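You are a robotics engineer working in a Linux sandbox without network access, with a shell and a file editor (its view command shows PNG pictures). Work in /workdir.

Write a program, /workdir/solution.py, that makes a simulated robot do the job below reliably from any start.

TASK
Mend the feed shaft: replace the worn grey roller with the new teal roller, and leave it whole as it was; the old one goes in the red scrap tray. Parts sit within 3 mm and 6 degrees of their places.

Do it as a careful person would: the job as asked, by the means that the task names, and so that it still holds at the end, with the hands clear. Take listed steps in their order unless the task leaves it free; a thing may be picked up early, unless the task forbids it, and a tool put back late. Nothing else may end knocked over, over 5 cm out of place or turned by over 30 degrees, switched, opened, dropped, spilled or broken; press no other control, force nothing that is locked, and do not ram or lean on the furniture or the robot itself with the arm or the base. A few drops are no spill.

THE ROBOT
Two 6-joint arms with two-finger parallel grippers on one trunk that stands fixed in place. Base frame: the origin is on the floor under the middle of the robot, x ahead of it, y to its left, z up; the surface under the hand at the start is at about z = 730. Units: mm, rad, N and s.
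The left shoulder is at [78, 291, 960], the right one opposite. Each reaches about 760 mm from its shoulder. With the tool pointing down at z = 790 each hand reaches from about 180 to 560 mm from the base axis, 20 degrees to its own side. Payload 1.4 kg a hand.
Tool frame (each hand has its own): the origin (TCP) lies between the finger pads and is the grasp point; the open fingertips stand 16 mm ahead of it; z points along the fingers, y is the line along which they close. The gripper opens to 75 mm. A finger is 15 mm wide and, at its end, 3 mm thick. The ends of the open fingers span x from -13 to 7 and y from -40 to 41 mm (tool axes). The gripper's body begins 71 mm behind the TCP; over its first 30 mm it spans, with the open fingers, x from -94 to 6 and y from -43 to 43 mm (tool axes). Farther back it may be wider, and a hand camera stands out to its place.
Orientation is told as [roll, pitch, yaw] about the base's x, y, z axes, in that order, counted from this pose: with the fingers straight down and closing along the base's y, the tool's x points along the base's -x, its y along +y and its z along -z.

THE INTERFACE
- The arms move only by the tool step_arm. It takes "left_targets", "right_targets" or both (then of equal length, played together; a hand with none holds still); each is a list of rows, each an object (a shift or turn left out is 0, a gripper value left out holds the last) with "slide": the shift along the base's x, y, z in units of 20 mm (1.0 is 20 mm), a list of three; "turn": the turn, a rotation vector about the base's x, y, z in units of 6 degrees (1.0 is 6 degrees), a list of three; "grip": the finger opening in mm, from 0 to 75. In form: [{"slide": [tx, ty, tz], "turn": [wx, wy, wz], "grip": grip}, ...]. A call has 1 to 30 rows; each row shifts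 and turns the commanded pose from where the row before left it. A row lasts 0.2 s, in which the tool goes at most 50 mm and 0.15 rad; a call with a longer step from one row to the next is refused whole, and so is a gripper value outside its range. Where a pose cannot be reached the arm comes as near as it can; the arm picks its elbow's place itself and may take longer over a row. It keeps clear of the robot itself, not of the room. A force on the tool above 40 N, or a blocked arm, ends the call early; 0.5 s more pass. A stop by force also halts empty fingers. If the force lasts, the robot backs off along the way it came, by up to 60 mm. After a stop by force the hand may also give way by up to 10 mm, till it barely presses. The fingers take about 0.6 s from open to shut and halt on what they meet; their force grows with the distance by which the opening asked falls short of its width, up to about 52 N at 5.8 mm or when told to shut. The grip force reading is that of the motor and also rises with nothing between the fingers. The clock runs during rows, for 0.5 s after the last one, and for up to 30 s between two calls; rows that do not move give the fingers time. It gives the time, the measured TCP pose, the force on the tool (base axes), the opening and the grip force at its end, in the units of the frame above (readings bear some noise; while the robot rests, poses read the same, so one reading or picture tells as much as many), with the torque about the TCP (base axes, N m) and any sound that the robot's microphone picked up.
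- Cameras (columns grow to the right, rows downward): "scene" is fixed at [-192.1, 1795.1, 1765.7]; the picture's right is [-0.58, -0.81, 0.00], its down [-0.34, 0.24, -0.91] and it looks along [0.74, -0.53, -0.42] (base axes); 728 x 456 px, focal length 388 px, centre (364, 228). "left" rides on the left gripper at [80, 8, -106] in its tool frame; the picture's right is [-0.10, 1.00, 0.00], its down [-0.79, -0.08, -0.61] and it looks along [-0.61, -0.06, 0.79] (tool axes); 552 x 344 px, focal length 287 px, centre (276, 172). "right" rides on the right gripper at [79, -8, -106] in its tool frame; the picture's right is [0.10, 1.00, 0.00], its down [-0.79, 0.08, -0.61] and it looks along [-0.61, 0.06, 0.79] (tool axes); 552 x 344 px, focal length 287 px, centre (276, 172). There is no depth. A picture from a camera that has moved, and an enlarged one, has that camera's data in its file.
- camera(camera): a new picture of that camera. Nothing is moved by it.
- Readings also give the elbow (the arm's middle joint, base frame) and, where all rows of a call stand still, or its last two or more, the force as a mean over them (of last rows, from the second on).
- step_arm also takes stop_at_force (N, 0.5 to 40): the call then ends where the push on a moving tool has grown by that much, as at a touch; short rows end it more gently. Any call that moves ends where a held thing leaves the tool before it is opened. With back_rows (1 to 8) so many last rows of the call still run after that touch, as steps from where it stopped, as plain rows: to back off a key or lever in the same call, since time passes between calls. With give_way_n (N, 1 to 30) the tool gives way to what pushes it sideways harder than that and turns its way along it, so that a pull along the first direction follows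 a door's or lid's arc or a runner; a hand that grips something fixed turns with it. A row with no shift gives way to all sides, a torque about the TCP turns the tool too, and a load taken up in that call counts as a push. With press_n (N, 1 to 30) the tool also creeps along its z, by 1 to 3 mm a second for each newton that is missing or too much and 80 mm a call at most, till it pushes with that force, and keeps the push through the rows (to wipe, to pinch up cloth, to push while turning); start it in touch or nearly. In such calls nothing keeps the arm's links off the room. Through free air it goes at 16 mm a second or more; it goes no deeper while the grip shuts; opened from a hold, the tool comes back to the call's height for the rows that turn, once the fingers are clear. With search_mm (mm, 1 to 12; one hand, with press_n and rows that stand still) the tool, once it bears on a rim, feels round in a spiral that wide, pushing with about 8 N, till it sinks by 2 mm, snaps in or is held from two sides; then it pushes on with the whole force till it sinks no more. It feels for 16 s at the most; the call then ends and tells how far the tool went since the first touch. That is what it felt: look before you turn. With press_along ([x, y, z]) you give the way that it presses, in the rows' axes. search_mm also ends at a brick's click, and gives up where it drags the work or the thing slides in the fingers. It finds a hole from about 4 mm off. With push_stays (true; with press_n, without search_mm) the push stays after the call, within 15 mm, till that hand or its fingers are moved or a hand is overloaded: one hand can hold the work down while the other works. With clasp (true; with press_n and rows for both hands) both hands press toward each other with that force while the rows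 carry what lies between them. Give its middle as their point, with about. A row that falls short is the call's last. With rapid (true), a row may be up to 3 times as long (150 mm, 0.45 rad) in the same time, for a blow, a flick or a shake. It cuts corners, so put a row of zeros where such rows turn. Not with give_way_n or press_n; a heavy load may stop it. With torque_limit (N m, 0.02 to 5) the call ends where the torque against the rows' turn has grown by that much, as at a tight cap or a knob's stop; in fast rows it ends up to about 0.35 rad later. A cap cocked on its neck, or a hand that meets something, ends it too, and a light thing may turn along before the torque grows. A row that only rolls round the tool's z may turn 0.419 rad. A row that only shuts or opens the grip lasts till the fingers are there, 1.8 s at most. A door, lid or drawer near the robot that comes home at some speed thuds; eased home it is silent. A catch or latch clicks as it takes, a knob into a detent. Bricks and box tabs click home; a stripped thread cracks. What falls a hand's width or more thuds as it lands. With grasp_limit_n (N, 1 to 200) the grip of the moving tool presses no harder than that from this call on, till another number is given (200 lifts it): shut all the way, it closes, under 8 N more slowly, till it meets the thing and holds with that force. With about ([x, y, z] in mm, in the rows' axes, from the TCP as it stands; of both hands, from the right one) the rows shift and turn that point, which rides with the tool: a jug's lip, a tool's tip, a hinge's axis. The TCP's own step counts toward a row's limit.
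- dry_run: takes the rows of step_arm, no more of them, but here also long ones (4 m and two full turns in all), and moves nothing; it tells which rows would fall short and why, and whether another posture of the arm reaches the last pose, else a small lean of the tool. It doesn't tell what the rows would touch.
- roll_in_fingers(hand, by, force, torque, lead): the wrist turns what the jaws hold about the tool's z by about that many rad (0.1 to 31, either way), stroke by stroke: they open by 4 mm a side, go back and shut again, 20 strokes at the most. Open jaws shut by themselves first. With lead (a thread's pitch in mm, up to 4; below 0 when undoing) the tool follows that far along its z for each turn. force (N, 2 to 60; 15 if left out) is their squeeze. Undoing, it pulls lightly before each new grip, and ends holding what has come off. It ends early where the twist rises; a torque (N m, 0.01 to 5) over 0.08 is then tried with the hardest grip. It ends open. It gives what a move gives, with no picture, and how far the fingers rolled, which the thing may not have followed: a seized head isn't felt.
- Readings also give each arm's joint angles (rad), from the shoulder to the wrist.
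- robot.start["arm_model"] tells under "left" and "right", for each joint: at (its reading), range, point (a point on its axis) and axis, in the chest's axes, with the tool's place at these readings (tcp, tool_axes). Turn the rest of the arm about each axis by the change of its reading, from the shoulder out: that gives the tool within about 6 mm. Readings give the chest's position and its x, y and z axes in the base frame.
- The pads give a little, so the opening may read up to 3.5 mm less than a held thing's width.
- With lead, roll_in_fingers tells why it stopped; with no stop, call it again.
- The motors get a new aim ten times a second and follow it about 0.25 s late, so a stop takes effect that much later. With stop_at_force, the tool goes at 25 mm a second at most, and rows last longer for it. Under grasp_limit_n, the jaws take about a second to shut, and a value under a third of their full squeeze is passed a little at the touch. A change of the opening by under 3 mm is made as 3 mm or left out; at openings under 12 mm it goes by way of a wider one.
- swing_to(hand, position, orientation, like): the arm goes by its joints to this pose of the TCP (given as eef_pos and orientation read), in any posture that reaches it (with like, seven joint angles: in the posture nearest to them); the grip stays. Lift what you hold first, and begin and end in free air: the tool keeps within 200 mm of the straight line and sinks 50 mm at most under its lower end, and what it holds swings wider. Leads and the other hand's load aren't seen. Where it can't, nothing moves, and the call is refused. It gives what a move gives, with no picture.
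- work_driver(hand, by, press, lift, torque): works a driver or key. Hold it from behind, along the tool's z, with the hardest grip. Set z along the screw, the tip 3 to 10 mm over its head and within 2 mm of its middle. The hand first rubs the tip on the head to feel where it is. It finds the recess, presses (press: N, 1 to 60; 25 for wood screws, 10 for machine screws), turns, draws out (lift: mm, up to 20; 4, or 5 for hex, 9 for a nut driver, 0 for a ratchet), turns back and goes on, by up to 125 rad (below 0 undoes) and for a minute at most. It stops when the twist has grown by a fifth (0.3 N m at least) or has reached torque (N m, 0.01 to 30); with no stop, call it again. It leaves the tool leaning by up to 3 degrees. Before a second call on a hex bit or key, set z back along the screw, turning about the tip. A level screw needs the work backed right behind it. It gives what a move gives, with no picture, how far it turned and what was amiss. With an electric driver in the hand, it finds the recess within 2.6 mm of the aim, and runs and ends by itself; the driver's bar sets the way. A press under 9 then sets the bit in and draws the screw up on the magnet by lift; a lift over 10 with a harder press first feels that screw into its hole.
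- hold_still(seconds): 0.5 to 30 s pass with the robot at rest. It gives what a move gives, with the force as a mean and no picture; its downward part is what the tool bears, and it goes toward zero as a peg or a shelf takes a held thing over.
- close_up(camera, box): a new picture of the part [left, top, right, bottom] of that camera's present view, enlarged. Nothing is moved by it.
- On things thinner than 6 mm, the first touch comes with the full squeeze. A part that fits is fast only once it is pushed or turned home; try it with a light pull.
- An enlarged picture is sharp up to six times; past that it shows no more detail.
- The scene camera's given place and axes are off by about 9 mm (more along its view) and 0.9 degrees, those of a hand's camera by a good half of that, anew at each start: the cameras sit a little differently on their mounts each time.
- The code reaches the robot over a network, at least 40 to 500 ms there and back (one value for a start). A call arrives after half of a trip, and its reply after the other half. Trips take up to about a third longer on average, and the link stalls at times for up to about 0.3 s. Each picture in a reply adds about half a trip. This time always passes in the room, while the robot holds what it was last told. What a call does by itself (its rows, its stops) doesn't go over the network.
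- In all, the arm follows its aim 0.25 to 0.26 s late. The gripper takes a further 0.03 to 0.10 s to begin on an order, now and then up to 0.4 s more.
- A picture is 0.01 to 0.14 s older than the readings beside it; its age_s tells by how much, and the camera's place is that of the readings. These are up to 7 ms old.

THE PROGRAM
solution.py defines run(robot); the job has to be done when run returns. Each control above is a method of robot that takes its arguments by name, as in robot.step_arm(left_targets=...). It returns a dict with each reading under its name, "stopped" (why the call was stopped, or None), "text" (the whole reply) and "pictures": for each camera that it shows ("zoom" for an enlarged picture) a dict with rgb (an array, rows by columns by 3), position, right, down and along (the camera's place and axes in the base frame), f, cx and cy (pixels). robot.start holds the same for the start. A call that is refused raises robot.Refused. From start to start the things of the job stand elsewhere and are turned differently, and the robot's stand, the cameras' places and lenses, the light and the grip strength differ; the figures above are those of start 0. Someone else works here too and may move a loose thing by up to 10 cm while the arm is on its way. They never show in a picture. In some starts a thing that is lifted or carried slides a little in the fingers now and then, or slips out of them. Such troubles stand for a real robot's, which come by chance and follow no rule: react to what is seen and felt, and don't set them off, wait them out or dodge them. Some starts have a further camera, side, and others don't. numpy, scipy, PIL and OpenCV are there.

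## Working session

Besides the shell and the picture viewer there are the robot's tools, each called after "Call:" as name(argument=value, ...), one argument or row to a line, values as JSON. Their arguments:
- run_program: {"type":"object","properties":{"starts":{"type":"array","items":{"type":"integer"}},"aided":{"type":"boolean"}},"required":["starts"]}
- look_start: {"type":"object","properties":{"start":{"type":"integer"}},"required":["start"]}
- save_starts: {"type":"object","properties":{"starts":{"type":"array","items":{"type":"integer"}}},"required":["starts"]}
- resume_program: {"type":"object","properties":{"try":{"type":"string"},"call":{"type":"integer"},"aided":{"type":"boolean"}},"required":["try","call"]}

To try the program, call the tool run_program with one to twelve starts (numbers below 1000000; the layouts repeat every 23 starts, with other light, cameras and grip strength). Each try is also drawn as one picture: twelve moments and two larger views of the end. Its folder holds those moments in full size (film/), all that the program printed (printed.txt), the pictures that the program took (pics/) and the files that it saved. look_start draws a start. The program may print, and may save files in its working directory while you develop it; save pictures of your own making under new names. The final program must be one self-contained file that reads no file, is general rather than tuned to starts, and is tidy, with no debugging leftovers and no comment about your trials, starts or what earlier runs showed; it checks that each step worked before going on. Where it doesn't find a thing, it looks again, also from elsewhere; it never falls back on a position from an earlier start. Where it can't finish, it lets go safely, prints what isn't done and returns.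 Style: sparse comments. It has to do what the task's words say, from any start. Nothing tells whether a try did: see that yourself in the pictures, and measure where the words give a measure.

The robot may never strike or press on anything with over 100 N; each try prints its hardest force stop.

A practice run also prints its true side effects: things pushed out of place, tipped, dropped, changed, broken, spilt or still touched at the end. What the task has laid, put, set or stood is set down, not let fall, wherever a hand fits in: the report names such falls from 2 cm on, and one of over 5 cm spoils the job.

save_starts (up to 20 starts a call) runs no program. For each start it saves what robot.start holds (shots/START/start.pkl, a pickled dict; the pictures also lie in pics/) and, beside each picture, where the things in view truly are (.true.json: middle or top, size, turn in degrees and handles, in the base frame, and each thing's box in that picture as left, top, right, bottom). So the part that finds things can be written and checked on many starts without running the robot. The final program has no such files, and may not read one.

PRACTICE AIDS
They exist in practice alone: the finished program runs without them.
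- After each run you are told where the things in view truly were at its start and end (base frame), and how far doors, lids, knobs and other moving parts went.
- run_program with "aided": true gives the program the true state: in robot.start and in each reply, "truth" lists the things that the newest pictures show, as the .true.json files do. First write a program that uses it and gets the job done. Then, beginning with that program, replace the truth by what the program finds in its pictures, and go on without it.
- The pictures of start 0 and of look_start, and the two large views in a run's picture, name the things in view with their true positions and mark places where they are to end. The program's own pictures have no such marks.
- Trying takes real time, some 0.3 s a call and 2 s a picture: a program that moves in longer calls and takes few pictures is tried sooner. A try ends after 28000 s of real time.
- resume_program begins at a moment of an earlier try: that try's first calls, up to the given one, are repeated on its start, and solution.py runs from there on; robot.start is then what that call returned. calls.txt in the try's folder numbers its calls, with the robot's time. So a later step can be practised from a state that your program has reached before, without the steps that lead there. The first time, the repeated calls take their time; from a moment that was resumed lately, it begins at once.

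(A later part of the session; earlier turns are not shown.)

```bash
cd /workdir; cat src/f_plan.py; cat src/d_hand.py
```

```text
OPENING = 20  # how much wider than a part the fingers open

# the tool's pose in the part's frame, the part's width there, and a penalty for being off square
Grasp = namedtuple("Grasp", "tool width skew")


def grasps(part):
    """The ways of holding an upright part by its sides."""
    radius, flat = part.body.radius, part.body.flat

    def grasp(yaw, width, centre=0.0, skew=0.0):
        return Grasp(tip_at([centre, 0, part.hold] - 3 * heading(yaw), yaw, part.pitch), width, skew)

    if not part.flatted:
        return [grasp(rad(yaw), 2 * radius) for yaw in (range(15, 360, 30) if part.keyed else range(0, 360, 10))]
    return ([grasp(rad(end + skew), 2 * radius, skew=rad(abs(skew)) / 4)
             for end in (0, 180) for skew in (-22, -11, 0, 11, 22)]
            + [grasp(rad(yaw), radius + flat, (flat - radius) / 2) for yaw in (-90, 90)])


def loose_grasps(part, place):
    """The ways of taking a part by its sides or ends however it lies, with the fingertips just clear of the surface."""
    floor, middle = part.foot(place)[2], UP * (part.body.low + part.body.high) / 2
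    lean = bearing(place.axis if abs(place.axis[2]) < 0.99 else place.R[:, 0])
    for yaw, pitch in product(lean + rad(np.arange(0, 360, 10)), rad([52, 45, 36, 25, 10, -10, -25])):
        axes = attitude(yaw, pitch)
        across = axes[:, 1] @ place.R
        by_ends, skew = abs(across[2]) > 0.7, min(abs(across[2]), norm(across[:2]))
        if skew < (0.25 if by_ends else 0.1):
            extent = (part.corners - middle) @ across
            tool = Pose(place(middle + across * (extent.max() + extent.min()) / 2) - 9 * axes[:, 2], axes)
            tool += UP * max(floor + 2.5 - tool([TIP, TIP * [-1, 1, 1]])[:, 2].min(), 0)
            on_corner = part.flatted and 0.38 < abs(across[0]) < 0.99
            yield Grasp(place.inv * tool, np.ptp(extent), 3 * skew + 0.5 * by_ends + 0.6 * on_corner)


def release_pitches(part, held, standing, either_end):
    """Tool pitches at which a part that is let go ends standing, or else on its side, as (its lean, pitch)."""
    if abs(held.axis[1]) > 0.7:
        return [] if standing else [(0, rad(25)), (0, rad(10))]
    level, options = np.arctan2(-held.axis[0], -held.axis[2]), set()
    turns, leeway = ((0, 180)[:1 + either_end], 25) if standing else ((-90, 90), 7 if part is GEAR else 18)
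    for best, (low, high) in product(wrap(level + rad(turns)), rad([(-38, 56), (-32, 50), (-26, 44), (-20, 38)])):
        options.add((abs(best - np.clip(best, low, high)), np.clip(best, low, high)))
    return sorted(option for option in options if option[0] < rad(leeway))


def all_release_pitches(part, held):
    return [pitch for standing in (True, False) for _, pitch in release_pitches(part, held, standing, part.reversible)]


def facing(tool):
    """The yaw of a tool pose."""
    return bearing(tool.R[:, 1]) - np.pi / 2


def strain(hand, tool, lean=0.0):
    """How far a tool pose is turned from the arm's easiest yaw."""
    return abs(wrap(facing(tool) - hand.yaw_to(tool.p) - lean))


def stretch(hand, spots, yaws, pitch):
    """How far tool poses at these spots and yaws lie outside the arm's comfortable range."""
    ways = np.stack([np.cos(yaws), np.sin(yaws)], -1)
    wrist, camera = (spots[:, None, :2] + ways * (attitude(0, pitch) @ point)[0] for point in (WRIST, CAMERA))
    away = norm(wrist - hand.shoulder[:2])
    return np.max([away - 480 - 130 * min(pitch, 0), 240 - away, 240 - camera[..., 0], 0 * away], 0) / 40


def settled(part, axes):
    """How a part comes to rest when it is let go so turned."""
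    if part.reversible and axes[2, 2] < -0.7:
        axes = axes * [1, -1, -1]
    return swing(axes[:, 2], UP) @ axes if axes[2, 2] > 0.7 else axes


class Planner(Cell):
    def touches(self, points, margin, part=None):
        """Which points come within a margin of the loose things other than a part."""
        hit = self.over_tray(points, 8 + margin) & (points[:, 2] < TABLE + 38) & (part is not WORN)
        for other, place in self.places.items():
            if other is not part:
                near = norm((points - place(other.middle))[:, :2]) < other.body.radius + margin
                hit |= near & (points[:, 2] < place(other.corners)[:, 2].max() + 4 + margin)
        return hit

    def fits(self, hand, tool, gap, part, landing=False):
        """Whether the hand can come down to a pose and touch nothing but the part; a landing needs more room."""
        if strain(hand, tool) > rad(80) or norm((tool.p - hand.other.home.p)[:2]) < 225:
            return False
        points, margin = tool(gripper_points(round(gap))), max(7 - 2 * self.setbacks, 1) + 5 * landing
        height = points[:, 2] - TABLE
        apart = norm((points - self.stand.p)[:, :2]) - margin
        hit = (height < -4) | (apart < 22) & (height < 140 + margin) | (apart < 46) & (height < 20 + margin)
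        hit |= self.touches(points, margin, part) & ~(self.over_tray(points, -12) & self.over_tray(tool.p[None], -12))
        room, board = self.table.at(points)
        if landing:
            hit |= (room < 4) & (board > -24) & (height < BOARD) | self.unknown_ground(points)
            hit |= self.table.foreign[self.table.index(points)] & (height < 38)
        else:
            hit |= (board > 0) & (height < BOARD - 3 - self.setbacks)
            hit |= self.unknown_ground(points) & (norm(points[:, :2]) > norm(tool.p[:2]) + 70)
        return (not hit.any() and hand.arm.reaches(tool, 0.14 if landing else 0.1)
                and hand.arm.reaches(tool + 60 * UP, 0.09 if landing else 0.05))

    def spots(self, part):
        """Free places on the table or the board, the handiest first."""
        spots = self.stand.p + grid((260, 14), (420, 14), (0, 1))
        room, board = self.table.at(spots)
        spots[:, 2] = TABLE + BOARD * (board > 0)
        room, apart = np.maximum(room, board - 4), norm(spots - self.stand.p)
        good = (room > part.body.radius + 16) & (apart > 88) & ~self.over_tray(spots, 35)
        good &= (norm(spots[:, :2]) < norm(self.stand.p[:2]) + 40) | (board > 0)
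        for other, place in self.places.items():
            if other is not part:
                good &= norm((spots - place(other.middle))[:, :2]) > max(56 - 4 * self.setbacks, 44)
        for point in self.avoided:
            good &= norm((spots - point)[:, :2]) > 45
        cost = apart - 3 * np.minimum(room, 50) - np.minimum(self.table.inland[self.table.index(spots)], 125)
        cost += 0.3 * np.abs(norm((spots - self.left.shoulder)[:, :2]) - 450)
        return spots[good][np.argsort(cost[good])]

    def landings(self, hand, part, held, gap, pitch, spots):
        """Poses at which the hand, so pitched, can let go of a part that sits thus in its fingers."""
        options = sorted(product(range(len(spots)), range(-60, 61, 10)), key=lambda pair: pair[0] + pair[1] ** 2 / 50)
        for index, turn in options:
            spot = spots[index]
            place = part.resting(spot, attitude(hand.yaw_to(spot) + rad(turn), pitch) @ held.R)
            if self.fits(hand, place * held.inv, gap + OPENING, part, landing=len(spots) > 1):
                yield place

    def landing_in_tray(self, hand):
        for pitch in all_release_pitches(WORN, hand.held):
            for place in self.landings(hand, WORN, hand.held, hand.gap, pitch, [self.tray]):
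                return place
        raise Trouble("the tray is out of reach")

    def shaft_grasps(self, part, hands):
        """The hands and grasps that suit a part on the shaft, the easiest first."""
        options = []
        for hand, grasp in product(hands, grasps(part)):
            lean = -np.sign(hand.shoulder[1]) * rad(10 + 15 * self.variation)
            options.append((strain(hand, self.seat(part) * grasp.tool, lean) + grasp.skew, hand, grasp))
        for cost, hand, grasp in sorted(options, key=lambda option: option[0]):
            tools = [self.seat(part, height) * grasp.tool for height in (part.seat, SHAFT_TOP + 30)]
            tools.append(tools[0] - 50 * heading(facing(tools[0])))
            if cost < rad(52) and all(hand.arm.reaches(tool) for tool in tools):
                yield hand, grasp

    def suiting(self, part):
        """The hands and grasps with which a part may go on to where it belongs."""
        if part is WORN:
            return [(self.left, grasp) for grasp in grasps(part)]
        return list(self.shaft_grasps(part, self.hands if part is NEW else [self.left]))

    def taker(self, part, place, suiting, limit=70):
        """The first of these hands and grasps that can take the part where it stands, and the part's pose."""
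        options = [(hand, grasp, place) for hand, grasp in suiting if stands(place)]
        if not part.keyed:
            options = [(hand, grasp, upright(place.p, place.yaw + rad(turn)))
                       for hand, grasp, _ in options[:1] for turn in sorted(range(-180, 180, 10), key=abs)]
        for most, (hand, grasp, place) in product((40, limit), options):
            tool = place * grasp.tool
            if strain(hand, tool) < rad(most) and self.fits(hand, tool, grasp.width + OPENING, part):
                return hand, grasp, place
        return None

    def either_end(self, part):
        """Whether a part may be stood on either end, as they are alike and it isn't known which was its top."""
        return part.reversible and self.places[part].axis @ self.tops.get(part, UP) < 0.5

    def next_effort(self, part, axes, suiting, spots, yaws):
        """How awkward the next grasp is after letting go at each spot and yaw; axes is the part's turn at yaw zero."""
        standing = axes[2, 2] > 0.7
        if not standing:
            ways = [(hand, yaws + bearing(-end * axes[:, 2]), 0)
                    for hand in self.hands for end in (1, -1)[:1 + self.either_end(part)]]
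        elif part.keyed:
            ways = [(hand, yaws + facing(Pose(R=axes) * grasp.tool), grasp.skew) for hand, grasp in suiting]
        else:
            ways = [(self.left, 0 * yaws + self.left.yaw_to(spots)[:, None], 0)]
        return np.min([wrap(yaw - hand.yaw_to(spots)[:, None]) ** 2 + skew
                       + stretch(hand, spots, yaw, part.pitch if standing else rad(45)) for hand, yaw, skew in ways], 0)

    def relays(self, part, source, suiting, standing):
        """The ways to move a part and leave it standing, or else lying, as (hand, grasp, landing), easiest first."""
        spots, turns, options = self.spots(part), rad(np.arange(-70, 71, 10)), []
        spots = np.vstack([spots[:30:2], spots[30::3]])
        awkward = np.linspace(0, 0.4, len(spots))[:, None] + 0.5 * turns ** 2
        for hand, grasp in product(self.hands, loose_grasps(part, source)):
            tool, pitches = source * grasp.tool, release_pitches(part, grasp.tool.inv, standing, self.either_end(part))
            if not pitches or not self.fits(hand, tool, grasp.width + OPENING, part):
                continue
            effort = 0.5 * strain(hand, tool) ** 2 + 0.2 * abs(tool.axis[2] + 0.8) + grasp.skew + awkward
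            yaws = hand.yaw_to(spots)[:, None] + turns
            for lean, pitch in pitches:
                axes = settled(part, attitude(0, pitch) @ grasp.tool.inv.R)
                costs = effort + 2 * (lean + stretch(hand, spots, yaws, pitch))
                costs += self.next_effort(part, axes, suiting, spots, yaws)
                options += [(row.min(), hand, grasp, spot, yaw[row.argmin()], pitch)
                            for row, spot, yaw in zip(costs, spots, yaws)]
        for _, hand, grasp, spot, yaw, pitch in sorted(options, key=lambda option: option[0])[:6000]:
            place = part.resting(spot, attitude(yaw, pitch) @ grasp.tool.inv.R)
            if self.fits(hand, place * grasp.tool, grasp.width + OPENING, part, landing=True):
                yield hand, grasp, place

    def plan_relay(self, part):
        """A hand, grasp and landing after which the part can be taken where it belongs, or at least be stood up."""
        source, suiting = self.places[part], self.suiting(part)
        for standing in (True, False):
            first, tried = None, [source]
            for hand, grasp, place in islice(self.relays(part, source, suiting, standing), 400):
                rest = part.resting(part.foot(place), settled(part, place.R))
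                if len(tried) > 30 or any(alike(rest, other, 25, 0.15) for other in tried):
                    continue
                if self.taker(part, rest, suiting, 55) if standing else any(self.relays(part, rest, suiting, True)):
                    return hand, grasp, place
                first, tried = first or (hand, grasp, place), tried + [rest]
            if first:
                return first
        self.lose(part, source(part.middle))
        self.tops.pop(part, None)
        raise Trouble(f"the {part.name} is out of reach")

    def holding_pose(self, hand):
        """Where the hand's shut fingertips press on the stand's foot from the side."""
        for turn, pitch in product((0, 12, -10, 24, 36), (55, 45)):
            yaw = hand.yaw_to(self.stand.p) + rad(turn)
            axes = attitude(yaw, rad(pitch), rad(-90))
            tool = Pose(self.stand.p + (BASE_TOP + 2) * UP - 19 * heading(yaw) - 16 * axes[:, 2], axes)
            points = tool(gripper_points(0)) - 12 * heading(yaw)
            if hand.arm.reaches(tool, 0.05) and not self.touches(points, 8).any():
                return tool
        raise Trouble("the stand can't be held down")

    def lookouts(self, hand, tools, gap):
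        """Poses from which the other hand sees the shaft's tip from the side, clear of this one at these poses."""
        taken = KDTree(np.vstack([tool(gripper_points(round(gap))) for tool in tools]))
        links, arm = KDTree(np.vstack([hand.arm.skeleton(tool) for tool in tools])), hand.other.arm
        for distance, spread, pitch in product((310, 350, 400), (75, 65, 85, 55, 100, 45), (28, 22, 38, 14)):
            yaw = facing(tools[0]) + np.sign(hand.shoulder[1]) * rad(spread)
            pose = looking_at(self.stand.p + 75 * UP, distance, yaw, rad(pitch), rad(40))
            points = pose(gripper_points(75))
            if (taken.query(points)[0].min() > 25 and self.clear_above(points) and arm.reaches(pose, 0.05)
                    and links.query(arm.skeleton(pose))[0].min() > 125):
                yield pose
Shot = namedtuple("Shot", "picture camera read q gap beside")


class Hand:
    def __init__(self, robot, side, sounds):
        start = robot.start
        self.robot, self.side, self.sounds, self.other = robot, side, sounds, None
        self.arm = Arm(start["arm_model"][side], Pose(start["chest position"], np.array(start["chest axes"]).T))
        self.shoulder = self.arm.points[0]
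        self.offsets, self.lag, self.mount = np.zeros(6), np.zeros(6), Pose()
        self.white = white_of(start["pictures"][side]["rgb"])
        self.note(start)
        self.command = self.read
        self.whole = self.load = self.seen = self.held = None
        self.least_gap, self.blocked = 0, False
        self.home = Pose([260, np.sign(self.shoulder[1]) * 340, TABLE + 230], attitude(0, rad(10)))

    def note(self, reply):
        side = self.side
        turn = Rotation.from_euler("xyz", reply[side + "_orientation"]).as_matrix()
        self.read = Pose(reply[side + "_eef_pos"], turn @ attitude(0, 0))
        self.q = np.array(reply[side + "_joint angles"])[JOINTS]
        self.gap, self.force = reply[side + "_finger_gap"], np.array(reply[side + "_ft_force"])

    def drift(self, q):
        """What takes the tool's pose as read to its pose in the world."""
        return self.arm.forward(q + self.offsets)[0] * self.arm.forward(q)[0].inv

    @property
    def pose(self):
        return self.drift(self.q) * self.read

    @property
    def lost_load(self):
        return self.load and self.gap < self.least_gap

    def yaw_to(self, point):
        return bearing((point - self.shoulder).T)

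    def aim(self, goal, push=(0, 0, 0)):
        """The command that holds the tool at goal while it pushes with that force."""
        q = self.q + self.arm.inverse(goal)[0] - self.arm.inverse(self.pose)[0]
        tool, jacobian = self.arm.forward(q)
        bent = self.arm.forward(q + jacobian[:3].T @ push / 1000 / JOINT_STIFFNESS)[0]
        wanted = bent * tool.inv * self.drift(q).inv * goal
        return Pose(wanted.p + self.lag[:3], spin(self.lag[3:]) @ wanted.R)

    def play(self, rows, **options):
        """Runs the rows and tells whether all of them were carried out."""
        for first in range(0, len(rows), 30):
            try:
                reply = self.robot.step_arm(**{self.side + "_targets": rows[first:first + 30]}, **options)
            except self.robot.Refused as refusal:
                self.rebase()
                raise Trouble(f"a move was refused: {refusal}") from None
            self.note(reply)
            self.other.note(reply)
            self.sounds += [sound for sound in reply.get("heard", "").split(", ") if sound in ("snap", "pop")]
            self.blocked = bool(reply["stopped"])
            done = not self.blocked and "out of reach" not in reply["text"]
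            if not done:
                self.rebase()
            if self.lost_load:
                raise Trouble(f"the {self.load.name} slipped out of the {self.side} hand")
            if not done:
                return False
        return True

    def rebase(self):
        self.command = Pose(self.read.p + self.lag[:3], spin(self.lag[3:]) @ self.read.R)

    def move(self, *goals, step=40, push=(0, 0, 0), learn=0.4, rest=1, **options):
        """Goes through the goals by at most step a row; learn is the share of the final miss to allow for later."""
        rows = []
        for goal in goals:
            command = self.aim(goal, push)
            shift, turn = command.p - self.command.p, spin_of(command.R @ self.command.R.T)
            count = int(max(norm(shift) / step, norm(turn) / 0.12)) + 1
            rows += [{"slide": (shift / count / 20).tolist(), "turn": (turn / count / rad(6)).tolist()}] * count
            self.command = command
        done = self.play(rows + [{}] * rest, **options)
        if done:
            lag = np.r_[self.command.p - self.read.p, spin_of(self.command.R @ self.read.R.T)]
            self.lag += learn * (lag - self.lag)
        return done

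    def raised(self, pose, height):
        """The pose lifted to a height, with the fingers leaning out or in as far as the reach demands."""
        hinge = heading(self.yaw_to(pose.p) - np.pi / 2)
        place = pose.p + UP * max(height - pose.p[2], 0)
        poses = [Pose(place, spin(hinge * lean) @ pose.R) for lean in rad([0, 12, -15, 24, -30, 40, -45])]
        return next((pose for pose in poses if self.arm.reaches(pose, 0.06)), poses[0])

    def travel(self, goal, alone=True):
        """Goes up, across above everything on the table, and down to the goal; alone, the other hand makes room."""
        if alone:
            self.other.withdraw()
        for extra in (0, 70):
            here = self.pose
            height = max(TABLE + 185, min(here.p[2], goal.p[2])) + extra
            first, last = self.raised(here, height), self.raised(goal, height)
            route = [first, self.raised(first.toward(last, 0.5), height), last] * (not alike(here, goal, 60, 0.3))
            if self.move(*route, goal, step=22 if self.load else 40) or alike(self.pose, goal, 15, 0.1):
                return
            if self.blocked:
                break
        self.arm.missed = self.arm.missed[-3:] + [goal]
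        raise Trouble(f"the {self.side} hand didn't get where it should")

    def withdraw(self):
        if norm(self.pose.p - self.home.p) > 30:
            self.travel(self.home, alone=False)

    def viewpoints(self, point, distance, turn):
        """Poses from which the camera sees a point clear of the fingers."""
        for share, pitch in product((1, 0.5, 0), rad([15, 25, 5, -5, 35, -15])):
            pose = looking_at(point, distance, self.yaw_to(point) + share * turn, pitch, rad(22))
            if self.arm.reaches(pose):
                yield pose

    def approach(self, goal, back, within=1.4, tries=3):
        """Comes to the goal the same way at each try, so that the joints' friction can be allowed for."""
        for _ in range(tries):
            self.move(goal + back, step=15, learn=0, rest=0)
            self.move(goal, step=4, learn=0.7)
            if norm(self.pose.p - goal.p) < within:
                return

    def feel_down(self, force, depth=0, **options):
        """Lets the load sink as far as it goes under a light push."""
        self.play([{}] * min(3 + int(depth / 2.5), 30), press_n=force, press_along=[0, 0, -1], **options)
        self.rebase()

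    def grip(self, opening):
        self.load = None
        self.play([{"grip": float(min(opening, 75))}, {}, {}], grasp_limit_n=200)

    def squeeze(self, force):
        self.play([{"grip": 0.0}, {}], grasp_limit_n=force)

    def close_on(self, part, place):
        opening = self.gap
        self.grip(0)
        held = part.pinched(self.pose.inv * place, self.gap)
        width = np.ptp(held(part.corners)[:, 1])
        if not min(width, part.body.radius + part.body.flat) - 4.5 < self.gap < max(width, 2 * part.body.radius) + 2:
            self.grip(opening)
            raise Trouble(f"the fingers missed the {part.name}")
        self.load, self.seen, self.held = part, held, held
        self.least_gap = min(self.gap - 4, 10)  # fingers that lose a part may shut on the shaft instead

    def carrying(self, place):
        """The tool pose that brings the load to a place."""
        return place * self.held.inv

    def touch_down(self, goal):
        """Lowers the load till it bears on something, and tells how far above the goal that was."""
        for force in (4, 6, 9):
            self.move(goal - 8 * UP, step=2, learn=0, rest=0, stop_at_force=force)
            if self.pose.p[2] - goal.p[2] < 3:
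                break
        return self.pose.p[2] - goal.p[2]

    def slide(self, goal):
        """Draws the load up the shaft, easing it free where it binds; if it won't come, it is lowered again."""
        start, way = self.pose, unit(goal.p - self.pose.p)
        self.move(goal + way * min(5 - norm(goal.p - self.pose.p), 0), step=3, learn=0, rest=0)
        for attempt in range(6):
            if self.move(goal, step=5, learn=0, stop_at_force=6 + attempt):
                return
            here = goal - way * (norm(goal.p - self.pose.p) + 2)
            self.rock(here, way, rad(3))
        self.touch_down(start)
        raise Trouble(f"the {self.load.name} sticks on the shaft")

    def rock(self, tool, axis, angle, **options):
        """Turns the load to and fro about its middle."""
        middle = (tool * self.held).p
        turns = [Pose(middle, spin(axis * angle * k)) * Pose(-middle) for k in (0, 1, -1, 0)]
        self.move(*[turn * tool for turn in turns], step=2, learn=0, **options)

    def wind(self, place):
        """Turns what the fingers hold slowly to a place, so that loose things on it keep up."""
        start = self.pose * self.held
        shares = np.linspace(0, 1, 2 + int(abs(wrap(place.yaw - start.yaw)) / rad(2.5)))[1:]
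        self.move(*[self.carrying(start.toward(place, share)) for share in shares], step=2, learn=0)

    def shoot(self, point=None, span=None):
        """A picture, enlarged to span millimetres from top to bottom round the point if one is given."""
        if point is None:
            self.whole = self.framed(self.robot.camera(camera=self.side)["pictures"][self.side])
            return self.whole
        whole = self.view(self.whole._replace(read=self.read, q=self.q), bare=True)
        half = whole.size / 2 * np.clip(span / whole.grain(point) / whole.size[1], 1 / 6, 1)
        middle = np.clip(whole.project(point), half, whole.size - half)
        box = np.round(np.r_[middle - half, middle + half]).astype(int).tolist()
        return self.framed(self.robot.close_up(camera=self.side, box=box)["pictures"]["zoom"])

    def framed(self, picture):
        axes = Rotation.from_matrix(np.array([picture[k] for k in ("right", "down", "along")]).T).as_matrix()
        picture = dict(picture, rgb=np.uint8(np.minimum(picture["rgb"] / self.white + 0.5, 255)))
        return Shot(picture, self.read.inv * Pose(picture["position"], axes), self.read, self.q, self.gap,
                    (self.other.read, self.other.q, self.other.gap))

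    def view(self, shot, bare=False):
        tool = self.drift(shot.q) * shot.read
        read, q, gap = shot.beside
        blocks = [] if bare else gripper_blocks(tool, shot.gap)[1:] + gripper_blocks(self.other.drift(q) * read, gap)
        return View(shot.picture, tool * self.mount * shot.camera, blocks)

    def look(self, point=None, span=None):
        return self.view(self.shoot(point, span))

    def calibrate_mount(self, shots):
        """Finds where the camera truly sits from the outline of the fingers."""
        views = [View(shot.picture, shot.camera) for shot in shots]
        shape = partial(finger_outline, shots[0].gap)
        shifts = grid((14, 0.7), (14, 0.7), (18, 2)) @ views[0].camera.R.T
        widest = sorted(views, key=lambda view: view.focal)[:3]
        start = Pose(shifts[sum(match(view, shape, Pose(), shifts) for view in widest).argmax()])
        found = fit(views, shape, start, (5, 5, 0.006, 0.006), (4, 3, 2, 2))
        self.mount = found.pose.inv
        return found.quality


def calibrate_joints(hands, sightings, guess):
    """Finds the joint offsets that make all sightings (hand, shot, stand in tool axes) agree on one upright stand."""
    def misses(x):
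        for hand, offsets in zip(hands, x[2:].reshape(-1, 6)):
            hand.offsets = offsets.copy()
        middle = np.r_[x[:2], TABLE + 60]
        seen = [hand.drift(shot.q) * shot.read * stand for hand, shot, stand in sightings]
        return np.concatenate([np.r_[pose(60 * UP) - middle, 150 * pose.axis[:2]] for pose in seen] + [x[2:] / 0.05])

    start = np.r_[guess[:2], np.zeros(6 * len(hands))]
    best = least_squares(misses, start, loss="soft_l1", f_scale=1.5, x_scale=np.r_[1, 1, [0.003] * 6 * len(hands)]).x
    return np.r_[best[:2], TABLE], np.median(np.abs(misses(best)))
```

```bash
cd /workdir; cat devlib.py; cat exp2.py; cat /tmp/post.sh; cat /tmp/s3.py; cat /tmp/fk.sh; grep -n "turn" fake.py; grep -n "PLAY" src/*.py; nproc
```

```text
import pickle, time
np.set_printoptions(precision=2, suppress=True, linewidth=200)


def overlay(view, shape, pose, s=1, reach=2.5):
    im = cv2.resize((255 * (view.rgb[..., ::-1] / 255.) ** .7).astype('u1'), None, fx=s, fy=s, interpolation=cv2.INTER_CUBIC)
    P, T, _ = seen_edges(view, shape, pose, 3 * view.grain(pose.p))
    if len(P):
        q, n, w = view.edges(pose(P), T @ pose.R.T, reach); u = view.project(pose(P)); e = ((u - q) * n).sum(1)
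        for a, b, c in zip(u, e, w):
            cv2.circle(im, tuple(np.round((a + .5) * s - .5).astype(int).tolist()), 1 if s > 1 else 0, (0, 255, 0) if abs(b) < 1 and c > .3 else (0, 0, 255), -1)
    return im


def sheet(ims, out, cols=3):
    h = max(i.shape[0] for i in ims); w = max(i.shape[1] for i in ims)
    M = np.zeros(((len(ims) + cols - 1) // cols * h, cols * w, 3), 'u1')
    for k, i in enumerate(ims):
        M[k // cols * h:k // cols * h + i.shape[0], k % cols * w:k % cols * w + i.shape[1]] = i
    cv2.imwrite(out, M)


def ps(p):
    return '%s tilt %s%s yaw %.0f' % (p.p.round(1), np.degrees(p.axis[:2]).round(1), '' if p.axis[2] > .9 else ' z%.2f' % p.axis[2], np.degrees(p.yaw))


NC, MOST = [0], [560]


class Done(BaseException):
    pass


PARTS = dict(WORN=WORN, NEW=NEW, SPACER=SPACER, FEED=FEED, GEAR=GEAR, CAP=CAP)


def dry(x):
    t = type(x).__name__
    if t == 'Pose': return ('@P', x.p, x.R)
    if t == 'Part': return ('@T', x.name)
    if t == 'Hand': return ('@H', x.side)
    if t == 'Solid': return ('@O', tuple(x))
    if t == 'TableMap': return ('@M', x.__dict__)
    if t == 'Shot': return ('@S', dry(list(x._replace(picture=dict(x.picture, rgb=None)))))
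    if t == 'dict': return {dry(k): dry(v) for k, v in x.items()}
    if t in ('list', 'tuple', 'set'): return type(x)(dry(v) for v in x)
    return x


def wet(x, job=None):
    if type(x) is tuple and x and isinstance(x[0], str) and x[0][:1] == '@':
        if x[0] == '@P': return Pose(*x[1:])
        if x[0] == '@T': return next(p for p in PARTS.values() if p.name == x[1])
        if x[0] == '@H': return getattr(job, x[1])
        if x[0] == '@O': return Solid(*x[1])
        if x[0] == '@M': m = TableMap.__new__(TableMap); m.__dict__.update(x[1]); return m
        if x[0] == '@S':
            s = Shot(*wet(x[1])); s.picture['rgb'] = np.zeros((344, 552, 3), 'u1'); return s
    if type(x) is dict: return {wet(k, job): wet(v, job) for k, v in x.items()}
    if type(x) in (list, tuple, set): return type(x)(wet(v, job) for v in x)
    return x


def state_of(c):
    return [dry({k: v for k, v in o.__dict__.items() if k not in ('robot', 'arm')}) for o in (c, c.left, c.right)]


class Spy:
    """Records every reply and state. past=(run, n): starts from that run's state after call n; robot None: replays the rest."""
    def __init__(s, robot, past=None):
        s.robot, s.states, s.past = robot, {}, []
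        s.Refused = getattr(robot, 'Refused', KeyError)
        if past:
            old = pickle.load(open('/workdir/' + past[0] + '/rec.pkl', 'rb')); n = past[1]
            s.log = old[:n + 1]; s.start = s.thaw(old[0][2]); NC[0] = n
            if robot is None: s.past = old[n + 1:]
            s.job = c = Job(s); s.last = s.thaw(old[n][2])
            if n:
                s.states = {k: v for k, v in pickle.load(open('/workdir/' + past[0] + '/states.pkl', 'rb'))[0].items() if k <= n}
                for o, d in zip((c, c.left, c.right), s.states[n]): o.__dict__.update(wet(d, c))
                c.left.sounds = c.right.sounds = c.sounds
        else:
            s.last = s.start = robot.start; s.log = [('start', {}, s.freeze(s.start))]; NC[0] = 0
            s.job = Job(s)

    def freeze(s, r):
        return dict(r, pictures={k: dict(p, rgb=cv2.imencode('.png', p['rgb'])[1].tobytes()) for k, p in r.get('pictures', {}).items()})

    def thaw(s, r):
        return dict(r, pictures={k: dict(p, rgb=cv2.imdecode(np.frombuffer(p['rgb'], 'u1'), 1)) for k, p in r.get('pictures', {}).items()})

    def mark(s):
        s.states[NC[0]] = state_of(s.job)

    def save(s):
        pickle.dump(s.log, open('rec.pkl', 'wb'))
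        pickle.dump((s.states, [(n, [(v, dry(c), b) for v, c, b in vs], dry(shape), dry(r.pose), r.quality, r.share)
                                for n, vs, shape, r in FITS if not callable(shape)]), open('states.pkl', 'wb'))

    def __getattr__(s, name):
        def call(**kw):
            while s.past and name in ('camera', 'close_up') and s.past[0][0] == 'step_arm':
                s.log.append(s.past.pop(0)); NC[0] += 1; print('  (replay skips a move)')
            if s.past and name == 'step_arm' and s.past[0][0] != name:
                print('  (replay drops a move)'); return s.thaw([x for x in s.log if x[0] == name][-1][2])
            if s.past:
                item = s.past.pop(0); r = s.thaw(item[2])
            elif s.robot is None or NC[0] > MOST[0]:
                raise Done()
            else:
                r = getattr(s.robot, name)(**kw); item = (name, kw, s.freeze(r))
            s.log.append(item); NC[0] += 1; s.last = r
            for p in r.get('pictures', {}).values(): p['call'] = NC[0]
            ex = [l for l in r['text'].split('\n') if l and not l.startswith(('left_', 'right_', 'time_s', 'chest', 'left joints', 'right joints', 'head pan', 'stops so far'))]
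            if name not in ('camera', 'close_up') and (ex or r['stopped']):
                print('  !', NC[0], str(r['stopped'])[:18] if 'as was asked' in str(r['stopped']) else ' | '.join(ex).replace('; the commanded pose is now the measured one', '')[:220], [e for e in ex if 'heard' in e] if 'as was asked' in str(r['stopped']) else '')
            return r
        return call


def marking(cls, *names):
    for name in names:
        def wrapped(s, *a, _f=getattr(cls, name), **k):
            try: return _f(s, *a, **k)
            finally: (s if isinstance(s, Hand) else s.left).robot.mark()
        setattr(cls, name, wrapped)


marking(Hand, 'move', 'grip', 'close_on', 'feel_down', 'shoot')
_view_init = View.__init__


def view_init(s, picture, *a):
    _view_init(s, picture, *a); s.call = picture.get('call')


View.__init__ = view_init


def recorded(body, past=None):
    def run(robot):
        import sys
        spy = Spy(robot, past); t = time.process_time(); old = sys.stdout
        if robot is not None: sys.stdout = open('log.txt', 'w', buffering=1)
        try:
            body(spy.job)
        except (Done, Trouble) as e:
            import traceback; say('END', repr(e), [f.name for f in traceback.extract_tb(e.__traceback__) if f.name != 'wrapped'][2:])
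        finally:
            spy.save(); say('cpu %.0f MB %d' % (time.process_time() - t, __import__('resource').getrusage(0).ru_maxrss / 1024))
            if sys.stdout is not old:
                sys.stdout.close(); sys.stdout = old; print(*[l[:110] for l in open('log.txt').read().split('\n') if 'Setback' in l or 'undone' in l or 'END' in l][-5:], sep='\n')
    return run


QUIET = [False]


def say(*a):
    if not QUIET[0]: print('[%d]' % NC[0], *a)


def truth(robot, *names):
    return [(t['name'][-9:], t.get('centre'), t.get('yaw'), t.get('tilt')) for t in robot.last.get('truth', []) if any(n in t['name'] for n in names)]




def show(x):
    if isinstance(x, Pose): return '<' + ps(x) + '>'
    if isinstance(x, Hand): return x.side[0].upper()
    if isinstance(x, Part): return x.name.split()[-2 if 'roller' in x.name else -1]
    if isinstance(x, Grasp): return 'G(yaw %.0f pitch %.0f)' % (np.degrees(facing(x.tool)), np.degrees(np.arccos(-x.tool.axis[2])))
    if isinstance(x, float): return '%.1f' % x
    if isinstance(x, (View, list, tuple)): return type(x).__name__
    return str(x)


FITS = []


def trace(cls, *names, enter=False):
    for name in names:
        def wrapped(s, *a, _f=getattr(cls, name), _n=name, **k):
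            if enter: s.left.robot.mark(); say(_n, *map(show, a))
            n = len(FITS); r = _f(s, *a, **k)
            (s if isinstance(s, Hand) else s.left).robot.mark()
            h = next((x for x in (s,) + a if isinstance(x, Hand)), None)
            part = next((x for x in a if isinstance(x, Part)), None)
            if _n in ('gauge', 'feel_down', 'ease_on'): c = h.robot.job; x = show(c.load_on_stand(h))
            elif _n in ('sight', 'inspect'): x = show(s.places.get(part, a[1] if _n == 'inspect' else None))
            elif _n in ('survey', 'find_stand'): x = '%s %s %d' % (show(s.stand), s.tray, len(s.stack))
            elif _n == 'find_tray': x = s.tray
            elif _n == 'see_load': x = show(h.held.inv)
            else: x = ''
            if not enter: say('  ', _n, '' if r is None or isinstance(r, View) else show(r), x, 'q', np.array([f[3].quality for f in FITS[n:]][-3:]), *(['F', h.force.round(0), 'gap', h.gap] if h else []))
            return r
        setattr(cls, name, wrapped)


_fit = fit


def fit(views, shape, *a, **k):
    r = _fit(views, shape, *a, **k); FITS.append((NC[0], [(v.call, v.camera, list(v.blocks)) for v in views], shape, r)); return r


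_flat_turn = Cell.flat_turn


def flat_turn(s, view):
    r = _flat_turn(s, view)
    if NEW in s.stack: say('   flat_turn %.1f' % np.degrees(r))
    return r


Cell.flat_turn = flat_turn


_key_turn = key_turn


def key_turn(view, pose):
    r = _key_turn(view, pose); say('   key_turn %.1f' % np.degrees(wrap(r))); return r
NAMES = 'new teal roller', 'feed roller', 'drive gear', 'feed shaft stand'
SEEN = {}


def yaws(c):
    SEEN.update({t['name']: t for t in c.left.robot.last.get('truth', []) if 'centre' in t})
    return [round(np.degrees(wrap(rad(SEEN[n]['yaw'] - 90) - c.stand.yaw))) if n in SEEN else None for n in NAMES]


JOB = []
for _name in ('turn_part', 'gear_turn', 'line_up'):
    def _w(c, *a, _f=getattr(Job, _name), _n=_name):
        JOB[:] = [c]; r = _f(c, *a)
        if _n != 'gear_turn' or NEW in c.stack:
            say('  ', _n, *[('%.1f' % np.degrees(x)) if isinstance(x, float) else show(x) for x in a + (r,)], yaws(c))
        return r
    setattr(Job, _name, _w)


_wind = Hand.wind


def wind(h, place):
    c = h.robot.job; a = np.degrees(wrap((h.pose * h.held).yaw - c.stand.yaw)); y0 = yaws(c)
    _wind(h, place); p = h.pose * h.held
    say('     wind', h.side, '%.1f -> %.1f (want %.1f)' % (a, *np.degrees([wrap(p.yaw - c.stand.yaw), wrap(place.yaw - c.stand.yaw)])), 'off', (p.p - place.p).round(1), y0, yaws(c), 'gap', h.gap, 'F', h.force.round(0), 'z', SEEN['drive gear']['centre'][2], SEEN['new teal roller']['centre'][2])


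Hand.wind = wind


trace(Job, 'pick', 'set_down', 'take_off', 'scrap', 'put_on', 'press_on_top', 'press_by_sides', 'true_up', 'reach_for', 'push_cap', 'find', 'recover', 'check', enter=True)
trace(Job, 'see_load', 'sight', 'inspect', 'sight_stand', 'gauge', 'pull_cap', 'hold_stand', 'find_tray', 'seated', 'survey', 'find_stand', 'threaded', 'watch')
trace(Hand, 'touch_down', 'close_on', 'feel_down'); trace(Job, 'ease_on')
MOST[0] = 700


def body(c):
    c.work(); c.finish(); say('undone', list(c.left_undone()), 'setbacks', c.setbacks)


run = recorded(body)
#!/bin/bash
# post.sh NNN: makes log.txt the printed.txt of that batch
for d in /workdir/runs/$1_*; do [ -f $d/log.txt ] && cp $d/log.txt $d/printed.txt; done
import sys,re
exec(open('/workdir/lib.py').read()); exec(open('/workdir/devlib.py').read()); QUIET[0]=True
rows=[]
for run in sys.argv[1:]:
    log=pickle.load(open(f'runs/{run}/rec.pkl','rb')); states=pickle.load(open(f'runs/{run}/states.pkl','rb'))[0]
    spy=Spy(None,('runs/'+run,0)); c=spy.job
    txt=open(f'runs/{run}/log.txt').read(); first=int(re.search(r'\[(\d+)\] +(check|---)',txt).group(1))
    for n in range(first+1,len(log)):
        if log[n][0]!='close_up' or n not in states: continue
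        for o,d in zip((c,c.left,c.right),states[n]): o.__dict__.update(wet(d,c))
        hand=c.left if log[n][1]['camera']=='left' else c.right
        T={t['name']:t for t in log[n][2].get('truth',[]) if 'centre' in t}
        if 'new teal roller' not in T or 'drive gear' not in T: continue
        view=hand.view(hand.framed(spy.thaw(log[n][2])['pictures']['zoom']))
        found=track(view,assembly(c.stack),upright([*c.stand.p[:2],TABLE],c.stand.yaw),10,(5,3,.01,.001))
        if not found: continue
        c.stand=found
        true=wrap(rad(T['new teal roller']['yaw']-90)-c.stand.yaw); g=wrap(rad(T['drive gear']['yaw']-90)-c.stand.yaw)
        way=c.stand.p-view.camera.p; ang=abs(wrap(bearing(way)-c.stand.yaw-true))
        out=[]
        for spread in ([-16,-8,0,8,16],[-8,0,8]):
            fits=[_fit([view],roller_in(assembly(c.stack)),c.stand.turned(true+rad(2)+t),(.7,1,.001,.2)) for t in rad(spread)]
            out.append(np.degrees(wrap(max(fits,key=lambda f:f.evidence).pose.yaw-c.stand.yaw-true)))
        rows.append((np.degrees(ang),run[-3:],hand.side[0],norm(way[:2]),np.degrees(true),*out,np.degrees(c.gear_turn(view,g+rad(2))-g),view.camera.p[2]-TABLE))
for r in sorted(rows): print('ang %3.0f %s %s d %3.0f true %3.0f err %5.1f %5.1f gear %5.1f h %3.0f'%r)
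#!/bin/bash
# fk.sh A B opts : two ranges in parallel
cd /workdir; export OMP_NUM_THREADS=1 OPENBLAS_NUM_THREADS=1; a=$1; b=$2; shift; shift
python3 fake.py $a "$@" > /tmp/f1.txt 2>&1 & python3 fake.py $b "$@" > /tmp/f2.txt 2>&1; wait; cat /tmp/f1.txt /tmp/f2.txt
16:    if n<1000: return LAY[n%23]
20:    return (*s[:2],th-90+g.uniform(-60,50),*r[:2],g.uniform(-180,180),*t[:2],th-90+g.uniform(-30,30),*b[:2],th-90,th)
44:        return '<'.join(o)
48:        return dict(leaflet=(abs(f[:,1])<210)&(f[:,0]>s.leaf+z*.5)&(f[:,0]<290)&(z<266),table=z<-3,tray=(m<61)&(m>55)&(z<32),
51:        return TABLE+(9 if (np.abs(s.board.inv(p)[:2])<[100,80]).all() else 4 if np.abs(s.tray.inv(p)[:2]).max()<58 else 0)
54:        if norm((p.p-s.stand.p)[:2])<6 and p.axis[2]>.98: s.at[part]=s.stand*Pose(UP*part.seat); return
74:                new=Pose(p.p+20*np.array(row['slide']),spin(np.array(row['turn'])*rad(6))@p.R); q,miss=H.arm.inverse(new); w=new.p-210*new.axis
102:        return r
112:    return Shot(P,h.cam,h.read,h.q,h.gap,(h.other.read,h.other.q,h.other.gap))
126:    def seated(s,view,part): return norm(s.W.at[part].p-s.seat(part).p)<4
136:        if norm(p(part.middle)-s.places[part](part.middle))>20 or abs(p.axis@s.places[part].axis)<.95: s.lose(part,p(part.middle)); return False
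137:        s.places[part]=Pose(p.p,s.places[part].R) if p.axis@s.places[part].axis>.99 else s.places[part]; return True
141:            for turn in (-30,30):
142:                if n<2 and s.face(hand,point,turn): n+=s.past_stand(hand.look()).shows(point[None])[0]
150:        for turn in (25,-25):
151:            if not s.face(s.left,s.stand(70*UP),turn,290): s.W.note('no stand view')
152:    def flat_turn(s,view): return 0.
153:    def gear_turn(s,view,rough): return 0.
src/b_shapes.py:76:ROLLER_PLAY, GEAR_PLAY = rad(22), rad(28)  # how far their keys let them turn either way on the shaft
src/g_job.py:348:            self.turn_part(NEW, turn, ROLLER_PLAY)
src/g_job.py:350:            self.turn_part(NEW, self.roller_turn(), -ROLLER_PLAY)
src/g_job.py:351:            self.turn_part(GEAR, 0, GEAR_PLAY - ROLLER_PLAY)
src/g_job.py:352:            self.turn_part(NEW, -ROLLER_PLAY, 0)
2
```

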